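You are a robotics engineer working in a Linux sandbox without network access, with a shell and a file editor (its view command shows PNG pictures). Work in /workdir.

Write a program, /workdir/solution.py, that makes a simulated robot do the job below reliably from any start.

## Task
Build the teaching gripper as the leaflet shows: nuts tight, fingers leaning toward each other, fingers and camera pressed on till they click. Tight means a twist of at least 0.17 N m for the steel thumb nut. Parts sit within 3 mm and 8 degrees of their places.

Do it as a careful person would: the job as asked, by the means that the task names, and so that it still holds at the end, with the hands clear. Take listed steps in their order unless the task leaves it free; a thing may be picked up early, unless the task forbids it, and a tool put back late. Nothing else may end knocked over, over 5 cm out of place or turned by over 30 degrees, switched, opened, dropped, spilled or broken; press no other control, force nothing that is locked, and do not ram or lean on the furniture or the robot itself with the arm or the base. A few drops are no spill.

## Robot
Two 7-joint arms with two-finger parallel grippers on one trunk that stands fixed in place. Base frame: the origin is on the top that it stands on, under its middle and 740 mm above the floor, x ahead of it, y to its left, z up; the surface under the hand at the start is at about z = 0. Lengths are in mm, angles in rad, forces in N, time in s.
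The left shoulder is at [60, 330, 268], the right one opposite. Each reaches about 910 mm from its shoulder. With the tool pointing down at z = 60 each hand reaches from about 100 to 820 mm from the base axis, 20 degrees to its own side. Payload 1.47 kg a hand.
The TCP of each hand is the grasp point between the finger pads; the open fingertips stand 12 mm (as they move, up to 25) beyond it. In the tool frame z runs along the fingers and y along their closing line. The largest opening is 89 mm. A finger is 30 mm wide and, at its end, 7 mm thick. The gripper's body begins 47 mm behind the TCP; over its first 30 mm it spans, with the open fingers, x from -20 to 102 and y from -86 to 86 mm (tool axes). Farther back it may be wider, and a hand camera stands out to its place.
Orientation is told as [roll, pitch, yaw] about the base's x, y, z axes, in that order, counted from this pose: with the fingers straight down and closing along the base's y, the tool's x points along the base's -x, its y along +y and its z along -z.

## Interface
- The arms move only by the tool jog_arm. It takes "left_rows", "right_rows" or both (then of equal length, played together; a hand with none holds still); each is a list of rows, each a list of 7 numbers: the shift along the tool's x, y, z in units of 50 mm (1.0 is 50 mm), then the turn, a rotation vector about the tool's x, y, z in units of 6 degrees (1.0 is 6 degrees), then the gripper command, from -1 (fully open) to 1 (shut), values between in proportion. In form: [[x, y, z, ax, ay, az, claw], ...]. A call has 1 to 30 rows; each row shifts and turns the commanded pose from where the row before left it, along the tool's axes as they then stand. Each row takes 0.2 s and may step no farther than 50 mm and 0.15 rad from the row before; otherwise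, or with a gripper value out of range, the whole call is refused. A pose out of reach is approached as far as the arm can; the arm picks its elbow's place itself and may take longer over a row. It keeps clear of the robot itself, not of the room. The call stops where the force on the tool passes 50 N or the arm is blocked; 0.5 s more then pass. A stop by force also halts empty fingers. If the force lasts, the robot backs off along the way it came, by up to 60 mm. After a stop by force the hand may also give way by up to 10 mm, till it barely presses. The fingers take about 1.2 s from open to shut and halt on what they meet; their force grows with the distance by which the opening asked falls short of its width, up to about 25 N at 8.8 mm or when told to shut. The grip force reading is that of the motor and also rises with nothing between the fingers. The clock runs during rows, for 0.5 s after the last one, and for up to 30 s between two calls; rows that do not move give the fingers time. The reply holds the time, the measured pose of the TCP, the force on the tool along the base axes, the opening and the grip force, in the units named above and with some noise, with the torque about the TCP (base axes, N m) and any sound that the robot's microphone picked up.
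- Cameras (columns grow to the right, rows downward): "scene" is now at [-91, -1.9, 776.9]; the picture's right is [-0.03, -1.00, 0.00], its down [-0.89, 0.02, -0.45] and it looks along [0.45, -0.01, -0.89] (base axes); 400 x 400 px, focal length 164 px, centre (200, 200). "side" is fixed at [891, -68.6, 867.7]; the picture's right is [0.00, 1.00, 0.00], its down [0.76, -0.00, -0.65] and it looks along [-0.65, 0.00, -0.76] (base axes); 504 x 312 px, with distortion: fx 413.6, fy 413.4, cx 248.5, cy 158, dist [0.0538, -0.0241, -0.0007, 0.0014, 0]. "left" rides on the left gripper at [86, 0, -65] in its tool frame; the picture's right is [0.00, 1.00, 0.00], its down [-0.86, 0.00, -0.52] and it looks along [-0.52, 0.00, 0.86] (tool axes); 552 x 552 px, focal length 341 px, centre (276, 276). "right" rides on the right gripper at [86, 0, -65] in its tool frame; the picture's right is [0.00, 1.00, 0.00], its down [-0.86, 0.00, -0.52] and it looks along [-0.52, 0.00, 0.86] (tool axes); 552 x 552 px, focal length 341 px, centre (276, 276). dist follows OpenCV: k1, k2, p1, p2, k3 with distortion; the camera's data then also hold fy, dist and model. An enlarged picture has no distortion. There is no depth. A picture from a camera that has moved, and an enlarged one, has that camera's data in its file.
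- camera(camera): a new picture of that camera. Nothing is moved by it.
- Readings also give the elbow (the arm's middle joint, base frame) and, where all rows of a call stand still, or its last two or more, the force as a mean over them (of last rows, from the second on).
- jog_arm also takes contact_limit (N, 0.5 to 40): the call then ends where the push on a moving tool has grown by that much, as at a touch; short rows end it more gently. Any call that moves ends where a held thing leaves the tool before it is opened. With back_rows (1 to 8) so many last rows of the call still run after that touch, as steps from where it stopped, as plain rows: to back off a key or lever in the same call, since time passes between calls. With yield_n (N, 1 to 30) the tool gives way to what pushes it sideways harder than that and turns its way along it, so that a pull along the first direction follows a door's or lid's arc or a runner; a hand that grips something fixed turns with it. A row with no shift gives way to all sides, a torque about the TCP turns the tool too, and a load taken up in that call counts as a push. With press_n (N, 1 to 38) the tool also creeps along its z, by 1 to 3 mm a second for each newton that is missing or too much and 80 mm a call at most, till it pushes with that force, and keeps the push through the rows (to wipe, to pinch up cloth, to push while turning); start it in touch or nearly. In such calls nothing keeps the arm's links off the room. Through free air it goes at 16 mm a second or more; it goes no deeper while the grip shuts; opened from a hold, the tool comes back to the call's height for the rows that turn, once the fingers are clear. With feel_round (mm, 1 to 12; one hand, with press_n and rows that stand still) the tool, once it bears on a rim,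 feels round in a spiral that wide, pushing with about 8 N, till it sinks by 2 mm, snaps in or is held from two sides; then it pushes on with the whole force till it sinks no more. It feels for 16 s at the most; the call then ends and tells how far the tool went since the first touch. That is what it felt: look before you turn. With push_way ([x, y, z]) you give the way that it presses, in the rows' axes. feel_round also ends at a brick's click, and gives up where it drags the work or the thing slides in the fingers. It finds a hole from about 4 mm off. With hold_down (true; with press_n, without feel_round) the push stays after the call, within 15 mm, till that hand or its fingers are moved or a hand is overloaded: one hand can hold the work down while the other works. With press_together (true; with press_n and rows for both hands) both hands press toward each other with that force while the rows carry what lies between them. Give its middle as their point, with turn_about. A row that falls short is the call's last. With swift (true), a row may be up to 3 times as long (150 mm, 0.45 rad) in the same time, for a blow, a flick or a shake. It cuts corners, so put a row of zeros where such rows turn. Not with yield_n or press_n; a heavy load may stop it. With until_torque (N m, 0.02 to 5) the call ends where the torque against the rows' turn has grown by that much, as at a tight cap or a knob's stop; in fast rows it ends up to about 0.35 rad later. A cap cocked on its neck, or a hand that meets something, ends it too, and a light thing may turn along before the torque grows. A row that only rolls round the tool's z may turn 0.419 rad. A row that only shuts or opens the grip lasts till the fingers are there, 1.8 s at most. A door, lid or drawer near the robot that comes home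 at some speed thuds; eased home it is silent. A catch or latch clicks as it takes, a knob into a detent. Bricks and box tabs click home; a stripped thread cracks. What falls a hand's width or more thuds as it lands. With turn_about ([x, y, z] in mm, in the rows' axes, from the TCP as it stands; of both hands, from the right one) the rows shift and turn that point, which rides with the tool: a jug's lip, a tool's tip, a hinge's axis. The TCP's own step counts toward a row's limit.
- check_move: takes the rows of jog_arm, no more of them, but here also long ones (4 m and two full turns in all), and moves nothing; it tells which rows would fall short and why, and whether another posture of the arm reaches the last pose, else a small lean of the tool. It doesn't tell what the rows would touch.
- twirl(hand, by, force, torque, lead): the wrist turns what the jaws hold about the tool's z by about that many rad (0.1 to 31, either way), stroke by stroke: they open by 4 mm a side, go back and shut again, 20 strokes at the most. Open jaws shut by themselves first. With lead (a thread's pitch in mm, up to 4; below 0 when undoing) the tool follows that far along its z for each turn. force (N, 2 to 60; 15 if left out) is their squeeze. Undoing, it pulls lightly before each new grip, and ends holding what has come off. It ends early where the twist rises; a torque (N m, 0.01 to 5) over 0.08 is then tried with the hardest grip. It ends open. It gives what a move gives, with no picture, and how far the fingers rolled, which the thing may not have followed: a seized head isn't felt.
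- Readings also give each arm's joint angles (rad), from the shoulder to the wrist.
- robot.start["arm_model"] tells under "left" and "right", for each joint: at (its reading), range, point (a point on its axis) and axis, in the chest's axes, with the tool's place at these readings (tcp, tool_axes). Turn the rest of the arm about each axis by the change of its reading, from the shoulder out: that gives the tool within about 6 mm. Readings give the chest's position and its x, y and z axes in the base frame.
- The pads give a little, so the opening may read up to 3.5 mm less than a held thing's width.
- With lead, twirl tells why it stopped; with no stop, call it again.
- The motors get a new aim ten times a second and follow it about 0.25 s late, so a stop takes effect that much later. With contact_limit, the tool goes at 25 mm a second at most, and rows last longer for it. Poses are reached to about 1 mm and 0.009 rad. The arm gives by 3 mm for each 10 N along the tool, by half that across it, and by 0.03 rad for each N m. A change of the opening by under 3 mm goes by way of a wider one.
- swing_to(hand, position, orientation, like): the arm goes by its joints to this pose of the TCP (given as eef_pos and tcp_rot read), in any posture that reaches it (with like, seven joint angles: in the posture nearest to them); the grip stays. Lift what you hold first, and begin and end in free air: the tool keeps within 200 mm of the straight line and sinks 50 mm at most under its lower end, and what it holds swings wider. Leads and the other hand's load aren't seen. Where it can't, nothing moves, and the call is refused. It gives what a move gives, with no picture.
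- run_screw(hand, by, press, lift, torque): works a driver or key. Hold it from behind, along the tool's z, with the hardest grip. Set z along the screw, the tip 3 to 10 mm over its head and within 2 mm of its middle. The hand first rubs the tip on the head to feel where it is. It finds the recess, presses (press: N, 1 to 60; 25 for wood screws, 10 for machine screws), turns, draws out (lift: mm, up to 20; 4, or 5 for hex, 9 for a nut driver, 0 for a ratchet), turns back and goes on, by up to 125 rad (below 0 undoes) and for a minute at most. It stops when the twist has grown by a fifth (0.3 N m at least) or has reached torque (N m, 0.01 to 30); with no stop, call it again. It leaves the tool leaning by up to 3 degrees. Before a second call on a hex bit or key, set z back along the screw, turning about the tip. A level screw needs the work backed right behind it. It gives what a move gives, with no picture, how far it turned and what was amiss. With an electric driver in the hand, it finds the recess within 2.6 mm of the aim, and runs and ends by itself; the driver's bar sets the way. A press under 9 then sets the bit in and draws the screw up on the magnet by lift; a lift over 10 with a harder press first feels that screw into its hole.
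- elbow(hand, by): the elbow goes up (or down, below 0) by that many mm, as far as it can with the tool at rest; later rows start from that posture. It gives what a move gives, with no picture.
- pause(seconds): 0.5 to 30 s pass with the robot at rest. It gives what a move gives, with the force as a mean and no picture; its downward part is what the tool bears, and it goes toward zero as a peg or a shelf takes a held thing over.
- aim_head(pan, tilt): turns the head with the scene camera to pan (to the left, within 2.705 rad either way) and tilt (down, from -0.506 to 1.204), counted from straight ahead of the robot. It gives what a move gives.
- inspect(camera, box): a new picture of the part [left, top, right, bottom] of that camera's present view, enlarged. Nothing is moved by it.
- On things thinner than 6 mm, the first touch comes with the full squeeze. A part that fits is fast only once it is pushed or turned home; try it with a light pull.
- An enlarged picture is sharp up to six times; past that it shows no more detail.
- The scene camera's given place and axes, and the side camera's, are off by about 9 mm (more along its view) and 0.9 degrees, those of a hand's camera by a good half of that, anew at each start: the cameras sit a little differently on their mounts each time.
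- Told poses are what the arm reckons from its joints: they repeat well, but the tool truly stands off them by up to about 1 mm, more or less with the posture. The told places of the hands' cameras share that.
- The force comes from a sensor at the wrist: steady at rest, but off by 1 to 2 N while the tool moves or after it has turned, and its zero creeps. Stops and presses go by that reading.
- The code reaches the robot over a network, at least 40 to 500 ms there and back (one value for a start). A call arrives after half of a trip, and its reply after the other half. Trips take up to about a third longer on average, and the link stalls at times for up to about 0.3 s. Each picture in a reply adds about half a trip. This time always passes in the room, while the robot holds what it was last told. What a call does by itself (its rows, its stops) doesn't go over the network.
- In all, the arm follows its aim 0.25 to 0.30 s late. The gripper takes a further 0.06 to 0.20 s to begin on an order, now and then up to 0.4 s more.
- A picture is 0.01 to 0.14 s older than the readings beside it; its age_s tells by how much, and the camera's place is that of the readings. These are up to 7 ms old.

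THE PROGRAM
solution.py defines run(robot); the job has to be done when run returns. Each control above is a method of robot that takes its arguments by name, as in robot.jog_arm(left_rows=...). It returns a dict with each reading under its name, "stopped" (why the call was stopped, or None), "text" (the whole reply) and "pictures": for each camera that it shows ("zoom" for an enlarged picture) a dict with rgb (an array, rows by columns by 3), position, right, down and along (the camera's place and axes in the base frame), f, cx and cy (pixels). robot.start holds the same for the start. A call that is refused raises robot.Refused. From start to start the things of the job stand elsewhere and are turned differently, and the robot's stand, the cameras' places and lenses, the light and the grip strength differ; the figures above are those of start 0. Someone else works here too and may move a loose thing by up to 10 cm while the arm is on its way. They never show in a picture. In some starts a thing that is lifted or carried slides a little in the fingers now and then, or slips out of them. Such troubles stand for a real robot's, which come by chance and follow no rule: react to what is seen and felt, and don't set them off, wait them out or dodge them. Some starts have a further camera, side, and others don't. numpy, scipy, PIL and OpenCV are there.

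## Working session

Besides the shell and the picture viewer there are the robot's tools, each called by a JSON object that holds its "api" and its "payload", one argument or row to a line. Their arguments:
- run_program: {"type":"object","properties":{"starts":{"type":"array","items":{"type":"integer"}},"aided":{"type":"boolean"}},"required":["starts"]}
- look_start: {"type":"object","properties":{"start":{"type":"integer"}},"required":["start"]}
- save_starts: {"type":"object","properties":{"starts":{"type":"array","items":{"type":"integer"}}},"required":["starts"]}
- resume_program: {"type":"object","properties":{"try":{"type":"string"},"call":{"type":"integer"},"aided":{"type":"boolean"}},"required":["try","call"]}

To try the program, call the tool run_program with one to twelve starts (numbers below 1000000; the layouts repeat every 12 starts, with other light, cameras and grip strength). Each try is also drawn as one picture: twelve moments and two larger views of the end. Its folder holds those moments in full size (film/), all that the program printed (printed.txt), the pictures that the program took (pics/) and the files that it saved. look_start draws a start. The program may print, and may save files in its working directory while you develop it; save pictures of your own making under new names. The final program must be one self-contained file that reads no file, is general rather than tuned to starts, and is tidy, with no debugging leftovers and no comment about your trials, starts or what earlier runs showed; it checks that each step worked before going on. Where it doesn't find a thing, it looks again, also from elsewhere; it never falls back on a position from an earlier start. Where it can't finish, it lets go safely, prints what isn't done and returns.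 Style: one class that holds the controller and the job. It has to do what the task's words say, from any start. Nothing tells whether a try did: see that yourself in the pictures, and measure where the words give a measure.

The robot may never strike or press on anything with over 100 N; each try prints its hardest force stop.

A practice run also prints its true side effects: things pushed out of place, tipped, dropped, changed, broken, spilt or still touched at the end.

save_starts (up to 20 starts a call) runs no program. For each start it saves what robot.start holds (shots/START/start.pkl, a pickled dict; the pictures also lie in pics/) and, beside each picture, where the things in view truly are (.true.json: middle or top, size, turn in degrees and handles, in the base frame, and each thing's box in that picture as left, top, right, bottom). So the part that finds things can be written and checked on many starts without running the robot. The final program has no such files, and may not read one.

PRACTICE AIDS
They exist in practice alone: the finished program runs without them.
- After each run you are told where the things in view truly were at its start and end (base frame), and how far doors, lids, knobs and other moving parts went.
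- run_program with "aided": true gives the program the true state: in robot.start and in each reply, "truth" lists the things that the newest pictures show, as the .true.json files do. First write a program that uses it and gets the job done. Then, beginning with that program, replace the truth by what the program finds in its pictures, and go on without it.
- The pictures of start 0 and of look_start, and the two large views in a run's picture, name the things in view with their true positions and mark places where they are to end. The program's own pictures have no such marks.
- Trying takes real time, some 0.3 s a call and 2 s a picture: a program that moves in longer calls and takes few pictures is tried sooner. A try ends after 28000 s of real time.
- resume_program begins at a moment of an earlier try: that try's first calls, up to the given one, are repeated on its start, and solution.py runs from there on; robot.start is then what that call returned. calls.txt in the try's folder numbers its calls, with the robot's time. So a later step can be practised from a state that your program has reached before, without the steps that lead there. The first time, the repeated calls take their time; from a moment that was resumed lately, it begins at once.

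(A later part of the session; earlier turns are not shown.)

```bash
cd /workdir/dev && ls ../runs | tail -15 && python an.py '021*' 200 | head -150
```

```text
020_start73
020_start74
020_start75
021_start74
021_start76
021_start77
021_start78
021_start79
021_start80
021_start81
021_start82
021_start83
021_start84
021_start85
021_start87
== 021_start74 feel: rack2
    posture x3
   nut1@300 STOP#312row 1 : the held thing left the tool; search#314; still_holds!; pick!; bring!
   nut2@366 set_down#389; bring! x2; set_down#422; posture
== 021_start76 feel: rack1 rack2 spacer2
    posture x2
   cover@269 FIT56:measure_seat sc0.00 seen0.00 mv0.0
   nut1@296 STOP#310row 9 : the held thing left the tool; travel!; search#313; still_holds!; place!; bring! x2; set_down#338
   nut2@387 set_down#410; bring! x3; pick! x2
   nut3@498 pick! x2; bring! x3; set_down#564; FIT101:measure_seat sc0.00 seen0.00 mv0.0
   camera@778 bring!
== 021_start77 feel: 
    posture x3
== 021_start78 feel: rack1
    posture x3
== 021_start79 feel: rack2
    posture x2
   spacer4@244 pick!; bring! x2
   cover@283 FIT58:measure_seat sc0.00 seen0.00 mv0.0
== 021_start80 feel: rack2 spacer1
    outofreach#28; posture x2
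   rack1@100 FIT24:held_fit sc0.36 seen0.81 mv14.7; feel x5; insert!; FIT27:held_fit sc0.83 seen0.83 mv8.1
   spacer4@251 search#254; bring!
   cover@283 FIT60:held_fit sc0.91 seen0.76 mv5.2
   nut1@309 STOP#320row 16 : the held thing left the tool; search#323; still_holds!; pick! x2; bring! x2; FIT65:any_way_up sc0.67 seen1.00 mv17.9; travel!
== 021_start81 feel: rack2
    posture x2
   spacer2@175 posture; feel
   cover@256 FIT56:measure_seat sc0.00 seen0.00 mv0.0
   camera@543 search#550; bring!
== 021_start82 feel: spacer3
    posture x2
   spacer2@178 feel x2
   nut4@403 FIT78:pick sc0.17 seen1.00 mv1.8; pick!; bring! x2; search#414; look_about! x31; search! x3; search#577; search#728; FIT79:find_tumbled sc0.00 seen0.00 mv0.0; FIT80:find_tumbled sc0.00 seen0.00 mv0.0;
== 021_start83 feel: 
    posture x2
   cover@262 FIT56:measure_seat sc0.00 seen0.00 mv0.0; feel x16; insert! x4; set_down#328; place!; bring!; FIT65:any_way_up sc0.89 seen1.00 mv5.3
   tip2@600 posture
== 021_start84 feel: rack1 spacer4
    posture x2
   rack2@124 FIT29:sight sc0.91 seen0.16 mv7.8
   spacer2@182 search#185; bring! x2; search#192
   finger1@458 FIT86:sight sc0.90 seen0.19 mv7.6
   finger2@487 FIT92:sight sc0.83 seen0.16 mv5.1
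   tip1@512 FIT98:sight sc0.80 seen0.95 mv4.5
   tip2@542 FIT104:sight sc0.89 seen1.00 mv4.3
   camera@567 FIT113:sight sc0.98 seen1.00 mv2.8; FIT114:sight sc0.98 seen1.00 mv3.4; FIT115:sight sc0.98 seen1.00 mv3.2; FIT116:sight sc0.98 seen1.00 mv3.5; FIT117:sight sc0.98 seen1.00 mv3.3; centre_fingers!
== 021_start85 feel: rack1 rack2
    posture x2
== 021_start87 feel: rack2 spacer1 spacer2
    posture x2
   rack1@98 FIT22:sight sc0.00 seen0.00 mv0.0; feel
   nut2@343 heard thud#357; STOP#357row 19 : the held thing left the tool; travel!; search#360; still_holds!; place!; bring!
   finger2@525 FIT98:held_fit sc0.82 seen0.43 mv3.0
   camera@609 search#613; bring!; FIT115:held_fit sc0.84 seen0.72 mv3.0
```

```bash
cd /workdir/dev && wc -l p*.py && cat sec.sh && grep -c . drop1.txt drop2.txt; grep NOPLAN drop1.txt drop2.txt | cut -c1-200; ps aux | grep python | head
```

```text
  178 p1_geo.py
  190 p2_shapes.py
  409 p3_vis.py
  139 p4_arm.py
  144 p5_plan.py
  806 p6_job.py
   35 pfit.py
 1901 total
#!/bin/bash
# sec.sh run "start regex" "end regex" [width]
sed -E 's/(left|right) joints allow a turn about the tool.s z of: \[[^]]*\]//; s/jog_arm (left|right)_rows=/j/' /workdir/runs/$1/log.txt | awk -v a="$2" -v b="$3" '$0~a{p=1; print; next} p&&$0~b{p=0} p' | grep -v "inspect\|>travel\|>review\|>still\|>park\|camera camera" | sed 's/^ *//' | cut -c1-${4:-220}
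drop1.txt:157
drop2.txt:174
drop1.txt:23 017_start42 240 spacer 4 [335.  94.   6.] up 1.0 col 363 near 17 base NOPLAN 40s
drop1.txt:116 017_start42 336 nut 1 [374. -93.  12.] up 0.6 col 394 near 4 base NOPLAN 111s
drop1.txt:145 017_start43 157 spacer 2 [ 308. -108.    8.] up 0.0 col 333 near 14 base NOPLAN 93s
drop1.txt:153 017_start47 102 rack 2 [167. 270.  21.] up 0.0 col 123 near 9 fix1 NOPLAN 6s
drop1.txt:211 019_start46 502 tip 1 [373. -85.  12.] up -1.0 col 398 near 6 base NOPLAN 21s
drop1.txt:258 017_start47 499 tip 2 [341.  88.  12.] up 1.0 col 371 near 6 base NOPLAN 11s
drop1.txt:317 017_start41 357 cover [ 484. -345.    2.] up 1.0 col 424 near 7 fix4 NOPLAN 2s
drop1.txt:372 017_start51 523 tip 1 [316.  71.  12.] up 1.0 col 364 near 6 base NOPLAN 13s
drop2.txt:38 017_start40 571 finger 1 [404.  79.  13.] up 0.2 col 426 near 16 base NOPLAN 18s
drop2.txt:84 017_start48 589 camera [388.  72.  15.] up 1.0 col 418 near 8 base NOPLAN 8s
drop2.txt:126 017_start44 490 tip 1 [ 338. -119.   12.] up -1.0 col 349 near 6 base NOPLAN 66s
drop2.txt:155 017_start50 248 spacer 4 [366. -80.   6.] up 1.0 col 395 near 17 base NOPLAN 65s
drop2.txt:222 017_start50 163 spacer 1 [ 281. -112.    8.] up 0.0 col 311 near 4 spacer NOPLAN 173s
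agent     8931  0.0  0.0   4320  2668 ?        S    14:03   0:00 grep python
```

```bash
kill 8351; cd /workdir/dev && cat p6_job.py
```

```text
# ---------------------------------------------------------------- the job

Thing = namedtuple("Thing", "kind pose")

# A step puts a part on a support, at a seat given in the base's frame. entry is how high above the seat
# the part first meets its support, and rest how high above the seat it stops when it is lowered.
# motion is the step that the seat takes for each mm that the racks slide outward.
Step = namedtuple("Step", "name kind support seat entry rest motion", defaults=[0.0, np.zeros(6)])
RACKS = [(1, pose(y=-50), -np.eye(6)[1]), (2, pose(y=50, yaw=np.pi), np.eye(6)[1])]
STEPS = [
    Step("pinion", "pinion", "base", pose(), 12.5, motion=np.eye(6)[5] / PITCH_RADIUS),
    *[Step(f"rack {n}", "rack", "base", T, 12, motion=way) for n, T, way in RACKS],
    *[Step(f"spacer {n}", "spacer", "base", pose(x, y), 30.3) for n, (x, y) in enumerate(STUDS, 1)],
    Step("cover", "cover", "base", pose(z=13), 27),
    *[Step(f"nut {n}", "nut", "base", pose(x, y, 18), 12.3, 6.3) for n, (x, y) in enumerate(STUDS, 1)],
    *[Step(f"finger {n}", "finger", f"rack {n}", T @ pose(z=26), 14.5, motion=way) for n, T, way in RACKS],
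    *[Step(f"tip {n}", "tip", f"finger {n}", T @ pose(0, 13, 76), 18, motion=way) for n, T, way in RACKS],
    Step("camera", "camera", "base", pose(72.1), 8),
]
CLICKING = ("finger", "camera")
LONG = ("rack", "cover")    # a firm push on their ends would turn these in the jaws
SIDES = {"left": 1, "right": -1}
TWISTED = 1.7               # past this angle of the third joint, only a swing brings the shoulder back


def camera_pose(picture):
    T = pose(*picture["position"])
    T[:3, :3] = Rotation.from_matrix(np.c_[picture["right"], picture["down"], picture["along"]]).as_matrix()
    return T


def body_of(thing):
    return SHAPES[thing.kind], thing.pose


def middle_of(thing):
    return apply(thing.pose, SHAPES[thing.kind].middle)


class Builder:
    """Controls the robot and builds the teaching gripper, with one hand at work at a time."""

    def __init__(self, robot):
        self.robot = robot
        self.state = dict(robot.start)
        chest = pose(*self.state["chest position"])
        chest[:3, :3] = np.transpose(self.state["chest axes"])
        self.arms = {hand: make_arm(self.state["arm_model"][hand], chest) for hand in SIDES}
        self.offsets = dict.fromkeys(SIDES, np.zeros(7))    # how far the joints stand off their readings
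        self.mounts = {hand: inverse(self.told(hand)) @ camera_pose(self.state["pictures"][hand]) for hand in SIDES}
        self.mounts["scene"] = np.eye(4)
        self.lenses = dict(self.state["pictures"])
        self.hand = "left"
        self.aim = self.told()
        self.claws = dict.fromkeys(SIDES, -1.0)
        self.furniture = [(POLE, pose())] + [(COLUMN, pose(*arm.points[0, :2])) for arm in self.arms.values()]
        self.bases = {}     # the base's pose as each arm reckons it
        self.built = {}     # the steps whose parts are in their seats, by name
        self.slide = 0.0    # how far the racks stand outward of their places
        self.loose = []
        self.fallen = {}    # the kinds of part that may no longer stand upright, and where one of them fell
        self.first_seen = []            # the middles of the loose things before any was touched
        self.taken_from = pose()        # the pose in which the latest part was picked up
        self.put_at = np.zeros(3)       # the middle of the latest part that was put down
        self.heard = ""
        self.width = 0.0    # the held part's width between the jaws
        self.held = None    # the part in the working hand, in that hand's frame

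    # ------------------------------------------------------------ what is where

    def told(self, hand=None):
        """The hand's pose as the arm tells it, set right by the joints' offsets."""
        hand = hand or self.hand
        roll, pitch, yaw = self.state[f"{hand}_tcp_rot"]
        error = joint_slopes(self.arms[hand], self.joints(hand)) @ self.offsets[hand]
        return nudged(pose(*self.state[f"{hand}_eef_pos"], yaw, pitch, roll), error)

    def opening(self):
        return self.state[f"{self.hand}_opening"]

    def joints(self, hand=None):
        return np.array(self.state[f"{hand or self.hand}_joint angles"])

    def assembly(self):
        if not self.bases:
            return {}
        parts = {name: Thing(step.kind, self.seat(step)) for name, step in self.built.items()}
        return {"base": Thing("base", self.bases[self.hand]), **parts}

    def bodies(self, but=None):
        """All that stands about, but for one loose thing or one named part of the assembly."""
        things = [thing for name, thing in self.assembly().items() if name != but]
        return self.furniture + [body_of(thing) for thing in things + self.loose if thing is not but]

    def own_bodies(self):
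        T = self.told()
        return hand_bodies(T, self.opening()) + ([(SHAPES[self.held.kind], T @ self.held.pose)] if self.held else [])

    def seat(self, step, slide=None):
        return self.bases[self.hand] @ nudged(step.seat, step.motion * (self.slide if slide is None else slide))

    # ------------------------------------------------------------ moving

    def call(self, control, **arguments):
        """Works a control and takes in its readings. A call that is refused counts as stopped."""
        try:
            reply = getattr(self.robot, control)(**arguments)
        except self.robot.Refused:
            return {"stopped": "refused"}
        self.state.update(reply)
        self.heard += str(reply.get("heard", ""))
        return reply

    def play(self, rows, control="jog_arm", **options):
        rows = [[*map(float, row), self.claws[self.hand]] for row in rows]
        return self.call(control, **{f"{self.hand}_rows": rows}, **options)

    def rows_through(self, goals, step=np.inf, turn=np.inf):
        rows, T = [], self.aim
        for goal in goals:
            move = difference(goal, T)
            count = int(max(np.linalg.norm(move[:3]) / step, np.linalg.norm(move[3:]) / turn)) + 1
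            for _ in range(count):
                axes = (T @ DOWN)[:3, :3]
                rows.append(np.r_[move[:3] @ axes / 50, move[3:] @ axes / (6 * DEG)] / count)
                T = nudged(T, move / count)
        return rows

    def reaches(self, *goals):
        reply = self.play(self.rows_through(goals), "check_move")
        return not reply.get("stopped") and f"{self.hand} hand would fall short" not in reply

    def jog(self, *goals, step=20.0, **options):
        """Moves the hand in straight lines through the goals; tells whether nothing stopped it."""
        rows = self.rows_through([*goals, goals[-1]], step, 0.145)
        for first in range(0, len(rows), 30):
            if self.play(rows[first:first + 30], **options)["stopped"]:
                self.aim = self.told()
                return False
        self.aim = goals[-1]
        return True

    def settle(self, goal):
        """Brings the hand close to the goal, anew from above, since the joints do not follow very small steps."""
        self.jog(goal, step=5, contact_limit=10)
        for _ in range(3):
            error = difference(goal, self.told())
            if np.linalg.norm(error[:2]) < 0.35 or np.linalg.norm(error[:3]) > 4:
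                break
            aim = nudged(self.aim, error * [0.7, 0.7, 0, 0, 0, 0.7])
            self.jog(raised(aim, 4), aim, step=4)

    def set_opening(self, opening):
        self.claws[self.hand] = float(np.clip(1 - 2 * opening / WIDEST, -1, 1))
        return self.play(np.zeros((3, 6)))

    def room_along(self, path, points):
        """The least room that the hand and its load leave at these poses."""
        rooms = []
        for T in path:
            near = points[points[:, 2] > T[2, 3] - 150]
            rooms.append(hand_clearance(T, self.opening(), near))
            if self.held:
                load = SHAPES[self.held.kind], T @ self.held.pose
                rooms += [lowest(*load), distance([load], near)]
        return min(rooms)

    def ways_up(self, T, posture, height, margin, points):
        """The poses in a clear line from T, at this height and this far from the robot, with their postures."""
        arm, rise = self.arms[self.hand], max(height - T[2, 3], 0)
        ahead, inward = np.eye(2)[0], unit(arm.points[0, :2] - T[:2, 3])
        for shift in (0 * ahead, 30 * ahead, 60 * ahead, 100 * ahead, 50 * inward, 120 * inward):
            line = [pose(*shift * share, rise * share) @ T for share in np.linspace(0, 1, 8)]
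            q = best_posture(arm, line[-1], posture)[0]
            if (q is not None and body_room(arm, q)[0] > margin
                    and self.room_along(line, points) >= min(5, self.room_along([T], points) - 1)):
                yield line[-1], q

    def route(self, goal, posture, floor, wary):
        """The lowest clear way, straight in the joints, from above the hand to above the goal; or None."""
        arm, points = self.arms[self.hand], skin_of(self.bodies())
        floor, margin = max(floor, min(self.aim[2, 3], goal[2, 3])), 45 if wary else 15
        if posture is None or self.room_along([goal], points) < -1:
            return None
        for height in np.arange(floor, max(floor + 1, 420), 20):
            starts = (q for T, q in self.ways_up(self.aim, self.joints(), height, margin, points)
                      if not wary or self.reaches(T))
            ends = (q for _, q in self.ways_up(goal, posture, height, margin, points))
            for last, first in itertools.islice(zip(ends, starts), 1):
                path = hand_poses(arm, np.linspace(first, last, min(3 + int(14 * np.abs(last - first).max()), 27)))
                if self.room_along(path, points) > 14:
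                    return path
        return None

    def swing(self, goal, posture):
        reply = self.call("swing_to", hand=self.hand, position=goal[:3, 3].tolist(), like=posture.tolist(),
                          orientation=Rotation.from_matrix(goal[:3, :3]).as_euler("xyz").tolist())
        self.aim = self.told() if reply["stopped"] else goal
        return not reply["stopped"]

    def is_at(self, goal, within=4.0):
        return np.linalg.norm(difference(goal, self.told()) * np.repeat([1, 60], 3)) < within

    def travel(self, goal, toward=None):
        """Takes the hand over all obstacles to the goal, in a posture that suits the pose it goes toward next."""
        arm, toward = self.arms[self.hand], goal if toward is None else toward
        posture, self.aim = best_posture(arm, toward)[0], self.told()
        far = np.linalg.norm(goal[:2, 3] - self.aim[:2, 3]) > 70
        ways = [(125 * far, False, False), (200, True, False), (340, True, True)]
        if abs(self.joints()[2]) > TWISTED:
            ways.insert(0, ways.pop())
        for floor, wary, by_swing in ways:
            path = self.route(goal, posture, floor, wary)
            if path is not None and by_swing:
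                swung = self.reaches(path[0]) and self.jog(path[0]) and self.swing(path[-1], posture)
                path = path[-1:] if swung else None
            if path is not None and self.reaches(*path, goal, toward):
                descent = [nudged(goal, difference(path[-1], goal) * share ** 2) for share in np.linspace(1, 0, 6)]
                self.jog(path[0], *path, *descent, step=35)
                self.aim = self.told()
                if self.is_at(goal, 8):
                    self.raise_elbow()
                    return True
                break
        if not self.lost_load():
            arm.barred.append(toward)
        return False

    def raise_elbow(self):
        """Brings back an elbow that has drifted down to one side."""
        arm = self.arms[self.hand]
        posture = best_posture(arm, self.aim)[0]
        if posture is not None:
            now, wanted = joint_motions(arm.axes, arm.points, [self.joints(), posture])[:, 3] @ np.r_[arm.points[3], 1]
            if wanted[2] - now[2] > 15:
                self.call("elbow", hand=self.hand, by=float(wanted[2] - now[2]))
                self.aim = self.told()

    def park(self):
        """Takes the working hand out to its own side; tells whether it got there."""
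        shoulder, side = self.arms[self.hand].points[0], SIDES[self.hand]
        rests = [pose(shoulder[0] + 110, shoulder[1] + 380 * side, 330, yaw * DEG * side) for yaw in (130, 60, 200)]
        return np.linalg.norm(rests[0][:3, 3] - self.aim[:3, 3]) < 20 or any(map(self.travel, rests))

    def use(self, hand):
        """Gives the work to this hand, provided that the other one gets out of its way."""
        if hand != self.hand and self.park():
            self.hand = hand
            self.aim = self.told()
        return hand == self.hand

    # ------------------------------------------------------------ looking

    def look(self, camera=None, at=None, size=0.0):
        """A view from the head's or the working hand's camera: all of it, or a field of this size about a point."""
        camera = camera or self.hand
        lens = self.lenses[camera]
        T = (camera_pose(lens) if camera == "scene" else self.told()) @ self.mounts[camera]
        hand = [] if camera == "scene" else self.own_bodies()
        if at is None:
            return make_view(self.robot.camera(camera=camera)["pictures"][camera], T, hand)
        local, side = apply(inverse(T), at), len(lens["rgb"])
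        width = int(np.clip(size * lens["f"] / local[2], side / 6, side))
        corner = np.array([lens["cx"], lens["cy"]]) + lens["f"] * local[:2] / local[2] - width / 2
        left, top = (int(value) for value in np.clip(corner, 0, side - width))
        reply = self.robot.inspect(camera=camera, box=[left, top, left + width, top + width])
        return make_view(reply["pictures"]["zoom"], T, hand)

    def looking_at(self, point, reach, yaw, pitch):
        """The hand's pose that has the point this far before its camera, clear above the jaws in the picture."""
        T = pose(yaw=yaw, pitch=pitch)
        T[:3, 3] = point - apply(T @ self.mounts[self.hand], reach * unit(np.array([0, -0.18, 1])))
        return T

    def find_base(self):
        """The head camera's view that shows the base, and the base's fit in it."""
        for x, y in ((450, 30), (300, 0), (350, 250), (350, -250)):
            view = self.look("scene", np.array([x, y, 50]), 780)
            poses = [pose(x - 60, y, PLATE_HEIGHT, a * DEG) for a in range(-180, 180, 4)]
            fit = best_fit("base", view, poses, 110, [20, 20, 20, 0.005, 0.005, 0.1])
            if fit.score > 0.6:
                return view, fit
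        return None, None

    def find_leaflet(self, view):
        poses = [pose(x, y, 0, a * DEG) for a in range(-24, 25, 3) for x in range(400, 601, 66)
                 for y in range(-240, 241, 80)]
        rough = best_fit("leaflet", view, poses, 30, [30, 30, 2, 0.001, 0.005, 0.1]).pose
        fits = [fit_pose(SHAPES["leaflet"], rough @ pose(x, yaw=a * DEG), [view], [30, 30, 2, 0.001, 0.005, 0.1], 3)
< truncated lines 290-517 >
... pick(self, thing, plan, wide):
        shape, bodies, grasp = SHAPES[thing.kind], self.bodies(but=thing), plan.grasp
        in_hand = inverse(plan.pick) @ thing.pose
        back = pose(z=max(55, apply(in_hand, shape.corners)[:, 2].max() + 45))
        if abs(self.opening() - grasp.opening) > 1:
            self.set_opening(grasp.opening)
        if not self.travel(plan.pick @ back, plan.pick):
            return False
        close = self.look(at=middle_of(thing), size=2 * radius_of(shape) + 50)
        check = fit_pose(shape, thing.pose, [close], RESTING, 2, bodies)
        if check.seen > 0.4 and check.score < PARTS[thing.kind].close_score - 0.06:
            return False
        stance = fit_pose(shape, thing.pose, [close, wide], RESTING, 1, bodies).pose
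        if not PARTS[thing.kind].symmetry:
            stance = stance @ pose(yaw=yaw_of(inverse(stance) @ thing.pose))
        goal = stance @ inverse(in_hand)
        if self.jog(goal @ pose(z=back[2, 3] - 15)):
            self.jog(goal, step=5, contact_limit=8)
        if not self.is_at(goal, 3):
            self.arms[self.hand].barred.append(goal)
            self.jog(goal @ back)
            return False
        self.set_opening(0)
        x, _, z = (inverse(self.told()) @ stance - in_hand)[:3, 3]
        self.held, self.width = Thing(thing.kind, pose(x, 0, z) @ in_hand), grasp.width
        if self.lost_load() or self.opening() > grasp.width + 3:
            self.let_go()
            return False
        self.loose, self.taken_from = self.others(thing), stance
        if thing.kind == "cover" and abs(stance[2, 3] - 16) < 3 and tilt_of(stance) < 0.03:
            self.furniture.append((SHAPES["stand"], stance))
        shift, lift = way_out((shape, stance), goal, grasp.width, skin_of(bodies, stance[:3, 3], 130))
        free = pose(*(shift + 2 * UP)) @ goal
        if self.jog(raised(goal, 2), free, pose(*lift) @ free, step=5, contact_limit=15) or self.lost_load():
            return self.still_holds()
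        self.jog(goal, step=5, contact_limit=8)
        self.loose.append(thing)
        self.fallen.setdefault(thing.kind)
        self.let_go()
        return False

    def lost_load(self):
        return self.held is not None and self.opening() < self.width - 4

    def still_holds(self):
        """Tells whether the part is still between the jaws, and looks for it at once if it is not."""
        self.play(np.zeros((2, 6)))
        if not self.lost_load():
            return True
        kind, (x, y, _) = self.held.kind, self.told()[:3, 3]
        self.let_go()
        self.fallen[kind] = x, y, 25
        self.search(kind)
        return False

    def let_go(self):
        self.held = None
        self.set_opening(max(self.opening(), self.width + 8))
        self.jog(self.aim @ pose(z=75), step=15)

    def set_down(self, wanted):
        """Puts the held part on the table in about this pose, or else where it came from."""
        for stance in (wanted, raised(self.taken_from, 9)):
            goal = stance @ inverse(self.held.pose)
            arrived = self.travel(raised(goal, 40), goal)
            if not self.still_holds():
                return
            if arrived:
                break
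        self.measure_held()
        goal = stance @ inverse(self.held.pose)
        if arrived and self.fits_at(goal):
            self.jog(raised(goal, 15))
        *hand, part = [lowest(*body) for body in [(HAND_CAMERA, self.told()), *self.own_bodies()]]
        self.jog(raised(self.aim, -min(part + 4, min(hand) - 0.5)), step=2, contact_limit=3)
        self.loose.append(Thing(self.held.kind, self.told() @ self.held.pose))
        self.put_at = middle_of(self.loose[-1])
        self.fallen.setdefault(self.held.kind)
        self.let_go()

    def put_back(self):
        """Puts the held part at a free spot, upright if the hand can."""
        (kind, in_hand), arm, bodies = self.held, self.arms[self.hand], self.bodies()
        spot = self.free_spot(Thing(kind, self.aim @ in_hand), self.hand)
        best_hold = hold_finder(arm, kind, handy_poses(arm, kind, spot, laid_at(kind, pose()), bodies), bodies)
        hold = best_hold(Grasp(inverse(in_hand), self.width, self.width + 8, 0), 15)[1]
        self.set_down(raised(laid_at(kind, self.aim @ in_hand, spot), 9) if hold is None else hold @ in_hand)

    def fits_at(self, goal):
        return hand_clearance(goal, self.width, skin_of(self.bodies())) > -1 and self.reaches(goal)

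    # ------------------------------------------------------------ fitting parts

    def measure_held(self):
        """Measures how the part sits in the jaws, in a frame that has their faces and the vertical as its plane."""
        (kind, expected), T = self.held, self.told()
        shape, level = SHAPES[kind], pose(pitch=np.arctan2(-T[2, 0], T[2, 2]))
        view = self.look(at=apply(T @ expected, shape.middle), size=2 * radius_of(shape) + 24)
        view = view._replace(camera=level @ self.mounts[self.hand], hand=hand_bodies(level, self.opening()))
        fit = held_fit(kind, level @ expected, apply(level, pinch_point(shape, expected, self.width)), view)
        self.held = Thing(kind, inverse(level) @ fit.pose)

    def sight(self, step, view=None, height=0.0):
        """The fit of a step's part in its seat. Of a part that moves with the racks, it tells how far they slid."""
        shape, others = SHAPES[step.kind], self.bodies(but=step.name)
        view = view or self.look(at=apply(self.seat(step), shape.middle), size=2 * radius_of(shape) + 60)
        slides = range(-18, 19, 3) if step.motion[1] else (-2.6, 0, 2.6) if step.motion.any() else (0,)
        fit = max((fit_pose(shape, raised(self.seat(step, slide), height), [view], [1, 1.5, 0.5, 0.004, 0.004, 0.05],
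                            1.5, others) for slide in slides), key=evidence)
        if fit.score < PARTS[step.kind].close_score or fit.count < 25:
            return None
        if step.motion.any():
            off = difference(inverse(self.bases[self.hand]) @ fit.pose, step.seat)
            self.slide = off @ step.motion / (step.motion @ step.motion)
        return fit

    def measure_seat(self, step):
        """The pose of the step's seat as the working hand sees it from where it stands."""
        on_base = step.support == "base"
        view = self.look(at=self.seat(step)[:3, 3], size=max(110, 3 * radius_of(SHAPES[step.kind])) if on_base else 80)
        if step.motion.any() and self.built:
            self.sight(self.built.get(step.support) or list(self.built.values())[-1], view)
        support = self.assembly()[step.support]
        spread = [0.5, 0.5, 0.5, 0.002, 0.002, 0.002] if on_base else [0.8, 1, 0.4, 0.005, 0.005, 0.01]
        fit = fit_pose(*body_of(support), [view], spread, 1.5, self.bodies(but=step.support))
        return fit.pose @ inverse(support.pose) @ self.seat(step) if fit.score > 0.3 else self.seat(step)

    def place(self, step, plan):
        """Brings the held part over its seat, lines it up by sight, fits it and sees that it stays there."""
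        turn = min(symmetries(step.kind), key=lambda S: np.linalg.norm(
            difference(self.seat(step) @ S @ inverse(self.held.pose), plan.place)[3:]))
        above = raised(plan.place, step.entry + (34 if step.kind == "rack" else 22))
        for aside in (0, -0.8, 0.8, 0) if self.travel(above, plan.place) else ():
            if not self.still_holds():
                return False
            seat = self.measure_seat(step)
            self.measure_held()
            goal = seat @ turn @ inverse(self.held.pose)
            if not self.fits_at(raised(goal, step.rest)):
                break
            self.settle(raised(goal @ pose(aside), step.entry + 3))
            if self.insert(step, goal):
                self.release(step, goal)
                return self.confirm(step, step.rest)
            self.jog(raised(self.aim, above[2, 3] - self.aim[2, 3]), step=5)
        if self.still_holds():
            self.put_back()
        return False

    def insert(self, step, goal):
        """Lowers the held part into its seat, feeling round where it bears on a rim; tells whether it is home."""
        def gap():
            return self.told()[2, 3] - goal[2, 3] - step.rest

        def lower():
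            self.jog(raised(self.aim, -gap() - 4), step=1 if long else 2, contact_limit=3 if long else 5)

        self.heard, seat, long = "", goal @ self.held.pose, step.kind in LONG
        lower()
        for gently in (True, True, long, long):
            before = gap()
            if before > 2.2 and not self.lost_load():
                self.feel_round(gently)
                if 2.2 < gap() < before - 1.5:
                    lower()
        if step.kind in CLICKING:
            for force in (10, 18, 28):
                if "snap" not in self.heard and not self.lost_load():
                    self.jog(raised(self.aim, -force / 2), step=1, contact_limit=force)
            return "snap" in self.heard
        if self.lost_load() or gap() > 2.2:
            return False
        if long:
            self.measure_held()
        return not long or tilt_of(inverse(seat) @ self.told() @ self.held.pose) < 3 * DEG

    def feel_round(self, gently):
        """Moves the held part about under a downward push, so that it slips in beside a rim."""
        down = (-UP @ (self.aim @ DOWN)[:3, :3]).tolist()
        if gently:
            t = np.linspace(0, 1, 31)[1:, None]
            sways = np.sin(2 * np.pi * t * [3, 2, 0, 0, 0, 1.5]) * [1, 0.6, 0, 0, 0, 0.6 * DEG]
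            path = [nudged(self.aim, sway) for sway in sways * np.minimum(2.6 * t + 0.6, 10 * (1 - t))]
            self.play(self.rows_through(path), press_n=3, push_way=down)
        else:
            self.play(np.zeros((5, 6)), press_n=10, feel_round=3, push_way=down)
        self.aim = self.told()

    def release(self, step, goal):
        """Lets go of a seated part, after sliding it back to its place if it moves with the racks."""
        way = self.bases[self.hand][:3, :3] @ step.motion[:3]
        off = self.slide + (self.told() - goal)[:3, 3] @ way
        if way.any() and abs(off) > 0.9:
            self.jog(pose(*(0.3 * UP - off * way)) @ self.aim, step=2, contact_limit=12)
        self.let_go()

    def confirm(self, step, height):
        """Checks by sight, from several sides if need be, that a step's part stands this high above its seat."""
        thing, views = Thing(step.kind, raised(self.seat(step), height)), []
        self.built.pop(step.name, None)
        while len(views) < 3 and (not views or self.face(thing, 200, unlike=views)):
            views.append(self.look(at=middle_of(thing), size=2 * radius_of(SHAPES[step.kind]) + 60))
            if self.sight(step, views[-1], height):
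                self.built[step.name] = step
                return True
        self.fallen[step.kind] = middle_of(thing)
        self.search(step.kind)
        return False

    def reach_round(self, T, opening):
        """Lowers the open jaws round a built part, to this pose."""
        self.set_opening(opening)
        if self.travel(raised(T, 45), T):
            self.settle(raised(T, 25))
            self.jog(raised(self.aim, -25), step=4, contact_limit=6)
        return self.is_at(T, 3)

    def tighten(self, step):
        """Screws down the nut that stands on its stud; tells whether it is down and took the torque."""
        arm, width, height = self.arms[self.hand], GRIPS["nut"][0].width, step.rest
        for torque in (0.25, 0.22, 0.2):
            middle = apply(self.seat(step), [0, 0, height + 5 + fingertip(width)])
            grip = min((pose(*middle, yaw * DEG) for yaw in range(0, 360, 30)), key=lambda T: twirling_cost(arm, T))
            stopped, rolled = not self.reach_round(grip, width + 11), 0.0
            for _ in range(4):
                if not stopped:
                    reply = self.call("twirl", hand=self.hand, by=31, torque=torque, lead=THREAD_LEAD)
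                    stopped, rolled = reply["stopped"], rolled + reply.get("fingers rolled", 0.0)
            self.aim = self.told()
            self.let_go()
            if "torque asked for" in str(stopped):
                return self.confirm(step, 0)
            arm.barred.append(grip)
            height = max(height - THREAD_LEAD * rolled / (2 * np.pi), 0)
        return False

    def centre_fingers(self):
        """Checks that both fingers stand at their places, and moves them there by closing the jaws on a tip."""
        off = []
        for step in [step for step in STEPS if step.kind == "tip"] * 3:
            grips = [self.seat(step, 0) @ pose(z=10 + fingertip(17), yaw=yaw) for yaw in (0, np.pi)]
            grip = min(grips, key=lambda T: best_posture(self.arms[self.hand], T)[1]
                       - hand_clearance(T, 40, skin_of(self.furniture)))
            seen = self.travel(raised(grip, 70), grip) and self.sight(step)
            off.append(abs(self.slide) if seen else np.inf)
            if len(off) > 1 and max(off[-2:]) < 1.3:
                break
            if seen and off[-1] >= 1.3 and len(off) < 5:
                if self.reach_round(grip, 27 + 2 * off[-1]):
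                    self.set_opening(15)
                self.width = 17
                self.let_go()
        return max(off[-2:]) < 2.5

    def bring(self, step, attempt):
        """Gets a part into the step's seat, unless one has fallen right into it; tells whether one is there."""
        seated = self.nearest(step.kind, middle_of(Thing(step.kind, raised(self.seat(step), step.rest))), 1.8)
        if seated:
            self.loose = self.others(seated)
            return self.face(seated, 200) and self.confirm(step, step.rest)
        plan = self.fetch(step, attempt)
        return plan is not None and self.place(step, plan)

    def do_step(self, step):
        for arm in self.arms.values():
            arm.barred.clear()
        for attempt in range(14):
            if not any(thing.kind == step.kind for thing in self.loose) and not self.search(step.kind):
                if step.kind in self.fallen:
                    break
                self.fallen[step.kind] = None
                continue
            if self.bring(step, attempt // 4):
                return step.kind != "nut" or self.tighten(step)
        return False

    def build(self):
        """Does the steps in their order, as far as they succeed; gives the names of what is not done."""
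        steps = list(STEPS)
        if self.prepare():
            while steps and self.do_step(steps[0]):
                steps.pop(0)
        undone = [step.name for step in steps] or ([] if self.centre_fingers() else ["centring the fingers"])
        self.park()
        return undone


def run(robot):
    undone = Builder(robot).build()
    print("Not done: " + ", ".join(undone) if undone else "The gripper is built.")
```

```bash
cd /workdir/dev && sed -n 288,520p p6_job.py
```

```text
        rough = best_fit("leaflet", view, poses, 30, [30, 30, 2, 0.001, 0.005, 0.1]).pose
        fits = [fit_pose(SHAPES["leaflet"], rough @ pose(x, yaw=a * DEG), [view], [30, 30, 2, 0.001, 0.005, 0.1], 3)
                for x in (-12, -6, 0, 6) for a in (-1, 0, 1)]
        return max(fits, key=lambda fit: fit.score)

    def calibrate(self):
        """Measures the working hand's camera mount, its joints' offsets and the base's pose; gives the views used."""
        hand, sightings, shots = self.hand, [], []
        rough = pose(*self.bases[hand][:2, 3], PLATE_HEIGHT, yaw_of(self.bases[hand]))
        solve = functools.partial(fit_mount, sightings, self.mounts[hand], [6, 0.012], rough, [50, 50, 0.4, 6e-4, 6e-4, 1])
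        for yaw, pitch in ((200, 21), (245, 10), (155, -15), (110, 0), (110, 35), (65, -15), (20, 21)):
            if not self.travel(self.looking_at(self.bases[hand][:3, 3], 240, SIDES[hand] * yaw * DEG, pitch * DEG)):
                continue
            view, slopes = self.look(), joint_slopes(self.arms[hand], self.joints())
            poses = [self.bases[hand] @ pose(z=z, yaw=a * DEG) for a in range(-4, 5, 2) for z in range(-12, 13, 6)]
            fit = best_fit("base", view, poses, 70, [10, 10, 10, 0.03, 0.03, 0.05])
            if fit.score > 0.62:
                sightings.append(sighting(self.told(), slopes, view, fit, [0.2, 0.0015]))
                shots.append((self.told(), slopes, view))
                self.mounts[hand], self.bases[hand], _ = solve()
        if len(shots) < 3:
            return []
        for T, _, view in shots:
            view = view._replace(camera=T @ self.mounts[hand], hand=view.hand[1:])
            fit = fit_pose(jaws_shape(round(self.opening(), 1)), T, [view], [1, 1, 1.5, 0.003, 0.003, 0.003], 1.5)
            if fit.score > 0.5:
                sightings.append(sighting(T, None, view, fit, [0.15, 0.004]))
        self.mounts[hand], self.bases[hand], self.offsets[hand] = solve()
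        return [view._replace(camera=nudged(T, slopes @ self.offsets[hand]) @ self.mounts[hand]) for T, slopes, view in shots]

    def prepare(self):
        """Clears the head's view, finds the base and the leaflet, measures the cameras and finds the parts."""
        self.use("right")
        self.park()
        self.call("aim_head", pan=0.0, tilt=1.1)
        self.lenses["scene"] = self.robot.camera(camera="scene")["pictures"]["scene"]
        view, fit = self.find_base()
        if fit is None:
            return False
        self.bases = dict.fromkeys(SIDES, pose(*fit.pose[:2, 3], PLATE_HEIGHT, yaw_of(fit.pose)))
        self.furniture.append((SHAPES["easel"], self.find_leaflet(view).pose))
        shots = []
        for hand in ("right", "left"):
            taken = self.use(hand) and self.calibrate()
            if not taken:
                return False
            shots += taken
            if hand == "right":
                seen = [sighting(view.camera, np.zeros((6, 7)), view, fit, [1, 0.002])]
                self.mounts["scene"] = fit_mount(seen, pose(), [12, 0.016], self.bases[hand], np.repeat([0.1, 0.001], 3))[0]
                view = view._replace(camera=view.camera @ self.mounts["scene"])
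                self.furniture[-1] = SHAPES["easel"], self.find_leaflet(view).pose
                self.survey()
        for view in shots[::2]:
            self.review(view)
        self.first_seen = list(map(middle_of, self.loose))
        return True

    def survey(self):
        """Looks over the whole table with the head camera."""
        self.park()
        for x, y in itertools.product((190, 430), (260, 0, -260)):
            self.review(self.look("scene", np.array([x, y, 0]), 380))

    def review(self, view, doubted=None):
        """Brings the loose things up to date with a view: moves, drops and adds them.

        A doubted thing has to be found afresh.
        """
        fixed = self.furniture + [body_of(thing) for thing in self.assembly().values()]
        shoulders = [(SHOULDER, pose(*arm.points[0, :2])) for arm in self.arms.values()]
        kept, eye = [], view.camera[:3, 3]
        for thing in self.others(doubted):
            fit = fit_pose(*body_of(thing), [view], RESTING, 3, self.bodies(but=thing))
            plain = (fit.seen > 0.7 and unit(eye - middle_of(thing))[2] > STEEP
                     and share_hidden(body_of(thing), eye, shoulders) < 0.1)
            if not plain:
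                kept.append(thing)
            elif convincing(thing.kind, fit):
                kept.append(Thing(thing.kind, fit.pose))
        self.loose = kept
        stances = {kind: all_stances(kind) if kind in self.fallen and self.missing(kind) > 0 else upright_stances(kind)
                   for kind in {step.kind for step in STEPS if step.name not in self.built}}
        for kind, fit in find_parts(view, stances, fixed + list(map(body_of, kept))):
            self.note(Thing(kind, fit.pose))

    def note(self, thing):
        """Adds a loose thing, in place of any that it overlaps."""
        points = skin_of([body_of(thing)])
        self.loose = [other for other in self.loose if distance([body_of(other)], points) > -3
                      and np.linalg.norm(middle_of(other) - middle_of(thing)) > 7] + [thing]

    def others(self, thing):
        return [other for other in self.loose if other is not thing]

    def missing(self, kind):
        """How many parts of this kind are neither built in nor known to lie about."""
        return (sum(step.kind == kind and step.name not in self.built for step in STEPS)
                - sum(thing.kind == kind for thing in self.loose))

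    def nearest(self, kind, point, reach=np.inf):
        things = [thing for thing in self.loose if thing.kind == kind and np.linalg.norm(middle_of(thing) - point) < reach]
        return min(things, key=lambda thing: np.linalg.norm(middle_of(thing) - point), default=None)

    def face(self, thing, reach, toward=None, unlike=()):
        """Takes the hand's camera to where it sees a thing well, from another side than the given views."""
        arm, bodies, middle = self.arms[self.hand], self.bodies(but=thing), middle_of(thing)
        points = skin_of(bodies, middle, 300)
        wanted, yaw = (self.joints(), 0) if toward is None else (best_posture(arm, toward)[0], yaw_of(toward))
        if wanted is None:
            return False
        poses = [self.looking_at(middle, reach, yaw + turn * DEG, pitch * DEG)
                 for turn in range(0, 360, 30) for pitch in (-35, -20, -8, 5, 20)]
        if toward is not None and thing.kind not in LONG:
            poses += [toward @ pose(z=z) for z in (130, 90)]
        options = []
        for T in poses:
            eye, (q, cost) = apply(T, self.mounts[self.hand][:3, 3]), best_posture(arm, T)
            if q is not None and hand_clearance(T, self.opening(), points) > 15:
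                alike = max((unit(view.camera[:3, 3] - middle) @ unit(eye - middle) for view in unlike), default=0)
                cost += 15 * share_hidden(body_of(thing), eye, bodies) + 8 * max(alike, 0.4) ** 2
                cost += 20 * max(STEEP + 0.15 - unit(eye - middle)[2], 0)
                options.append((cost + 0.5 * np.abs(q - wanted).max() + 1.2 * tilt_of(T), T))
        return any(self.travel(T) for _, T in sorted(options, key=lambda option: option[0])[:8:2])

    def look_about(self, kind, point):
        """Looks round a point from three sides for one more part of this kind, however it lies there."""
        missing, views = self.missing(kind), []
        while len(views) < 3 and self.face(Thing("spacer", pose(*point)), 290, unlike=views):
            self.review(self.look())
            if self.missing(kind) < missing:
                return True
            views.append(self.look(at=point, size=260 + 2 * radius_of(SHAPES[kind])))
        if len(views) < 2 or kind not in self.fallen:
            return False
        fits = find_tumbled(kind, views, self.furniture, self.bodies()[len(self.furniture):], point)
        return any(self.examine(Thing(kind, fit.pose)) for fit in fits[:2])

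    def examine(self, thing):
        """Measures from three sides how a fallen thing lies; gives it anew, or None if it is not there."""
        shape, views = SHAPES[thing.kind], []
        self.note(thing)
        while len(views) < 3 and self.face(thing, 170 + radius_of(shape), unlike=views):
            views.append(self.look(at=middle_of(thing), size=2 * radius_of(shape) + 40))
        self.loose = self.others(thing)
        fit = any_way_up(*thing, views, self.bodies()) if views else None
        if fit is None or fit.score < min(PARTS[thing.kind].score, PARTS[thing.kind].close_score) - 0.06 or fit.seen < 0.4:
            return None
        self.note(Thing(thing.kind, fit.pose))
        return self.loose[-1]

    def search(self, kind, near=None):
        """Looks for a missing part where it was last, from the head, and then at one place after another."""
        missing = self.missing(kind)
        if any(self.look_about(kind, point) for point in (near, self.fallen.get(kind)) if point is not None):
            return True
        self.survey()
        x, y = self.bases[self.hand][:2, 3]
        for hand, side in SIDES.items():
            for point in ((x + 40, y + 50 * side, 70), (190, 350 * side, 0), (210, 140 * side, 0),
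                          (430, 270 * side, 0), (330, 490 * side, 0)):
                if self.missing(kind) < missing:
                    return True
                self.use(hand)
                self.look_about(kind, point)
        return self.missing(kind) < missing

    # ------------------------------------------------------------ taking parts

    def free_spot(self, thing, hand):
        """The nearest place on the table with room all round for this thing and the hand."""
        points = thinned(skin_of(self.bodies(but=thing))[:, :2], 8)
        spots = np.array(list(itertools.product(range(150, 481, 15), range(-480, 481, 15))), float)
        reach = np.linalg.norm(spots - self.arms[hand].points[0, :2], axis=1)
        spots = spots[(reach > 290) & (reach < 560)]
        room = np.array([np.linalg.norm(points - spot, axis=1).min() for spot in spots])
        shortage = np.maximum(radius_of(SHAPES[thing.kind]) + 55 - room, 0)
        return spots[(np.linalg.norm(spots - middle_of(thing)[:2], axis=1) + 12 * shortage).argmin()]

    def plan(self, thing, step, hands):
        """How to take a thing to its seat, or first to a free spot; and whether it goes to its seat.

        At the free spot it is stood up, or tipped part of the way up, or only laid down so that it can be.
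        """
        bodies, arms = self.bodies(but=thing), {hand: self.arms[hand] for hand in hands}
        plan = direct = plan_move(arms, *thing, [self.seat(step)], bodies, 14)
        limit, up = plan.cost if plan else 24, (thing.pose @ symmetries(thing.kind))[:, 2, 2].max()
        detours = [(4.5, [laid_at(thing.kind, pose())]), (8, [T for T in ways_to_lie(thing.kind) if T[2, 2] > up + 0.3])]
        if np.linalg.norm(middle_of(thing) - self.put_at) > 30:
            detours.append((9 - 4 * up, [T for T in ways_to_lie(thing.kind) if abs(T[2, 2] - up) <= 0.3]))
        for (extra, stances), (hand, arm) in itertools.product(detours, arms.items()):
            if stances and limit > extra + 2:
                spot = self.free_spot(thing, hand)
                goals = [T for stance in stances for T in handy_poses(arm, thing.kind, spot, stance, bodies)]
                detour = plan_move({hand: arm}, *thing, goals, bodies, limit - extra)
                if detour:
                    plan, limit = detour, detour.cost + extra
        return plan, plan is direct

    def fetch(self, step, attempt):
        """Picks up a part for this step; gives the plan by which it is held, or None if it must be tried again."""
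        things = sorted((thing for thing in self.loose if thing.kind == step.kind), key=self.urgency, reverse=True)
        thing = things[attempt % len(things)]
        plan, _ = self.plan(thing, step, SIDES)
        self.use(plan.hand if plan else "left" if middle_of(thing)[1] > 0 else "right")
        if not self.face(thing, 200 + radius_of(SHAPES[thing.kind]), plan.pick if plan else None):
            self.arms[self.hand].barred.extend([plan.pick] if plan else [])
            return None
        wide, was = self.look(), middle_of(thing)
        self.review(wide, thing)
        found = self.nearest(step.kind, was, 40)
        untouched = found and any(np.linalg.norm(middle_of(found) - middle) < 4 for middle in self.first_seen)
        thing = self.examine(found or thing) if step.kind in self.fallen and not untouched else found
        if thing is None:
            if self.missing(step.kind) > 0:
                self.search(step.kind, was)
            return None
        plan, direct = self.plan(thing, step, [self.hand])
        if plan is None or not self.pick(thing, plan, wide):
            return None
        if direct:
            return plan
        self.set_down(plan.place @ inverse(plan.pick) @ thing.pose)
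        return None

    def urgency(self, thing):
        """What lies on the assembly is taken first, and then what has most room round it."""
        return lowest(*body_of(thing)) + distance([body_of(thing)], skin_of(self.bodies(but=thing)))

    def pick(self, thing, plan, wide):
        shape, bodies, grasp = SHAPES[thing.kind], self.bodies(but=thing), plan.grasp
        in_hand = inverse(plan.pick) @ thing.pose
        back = pose(z=max(55, apply(in_hand, shape.corners)[:, 2].max() + 45))
```

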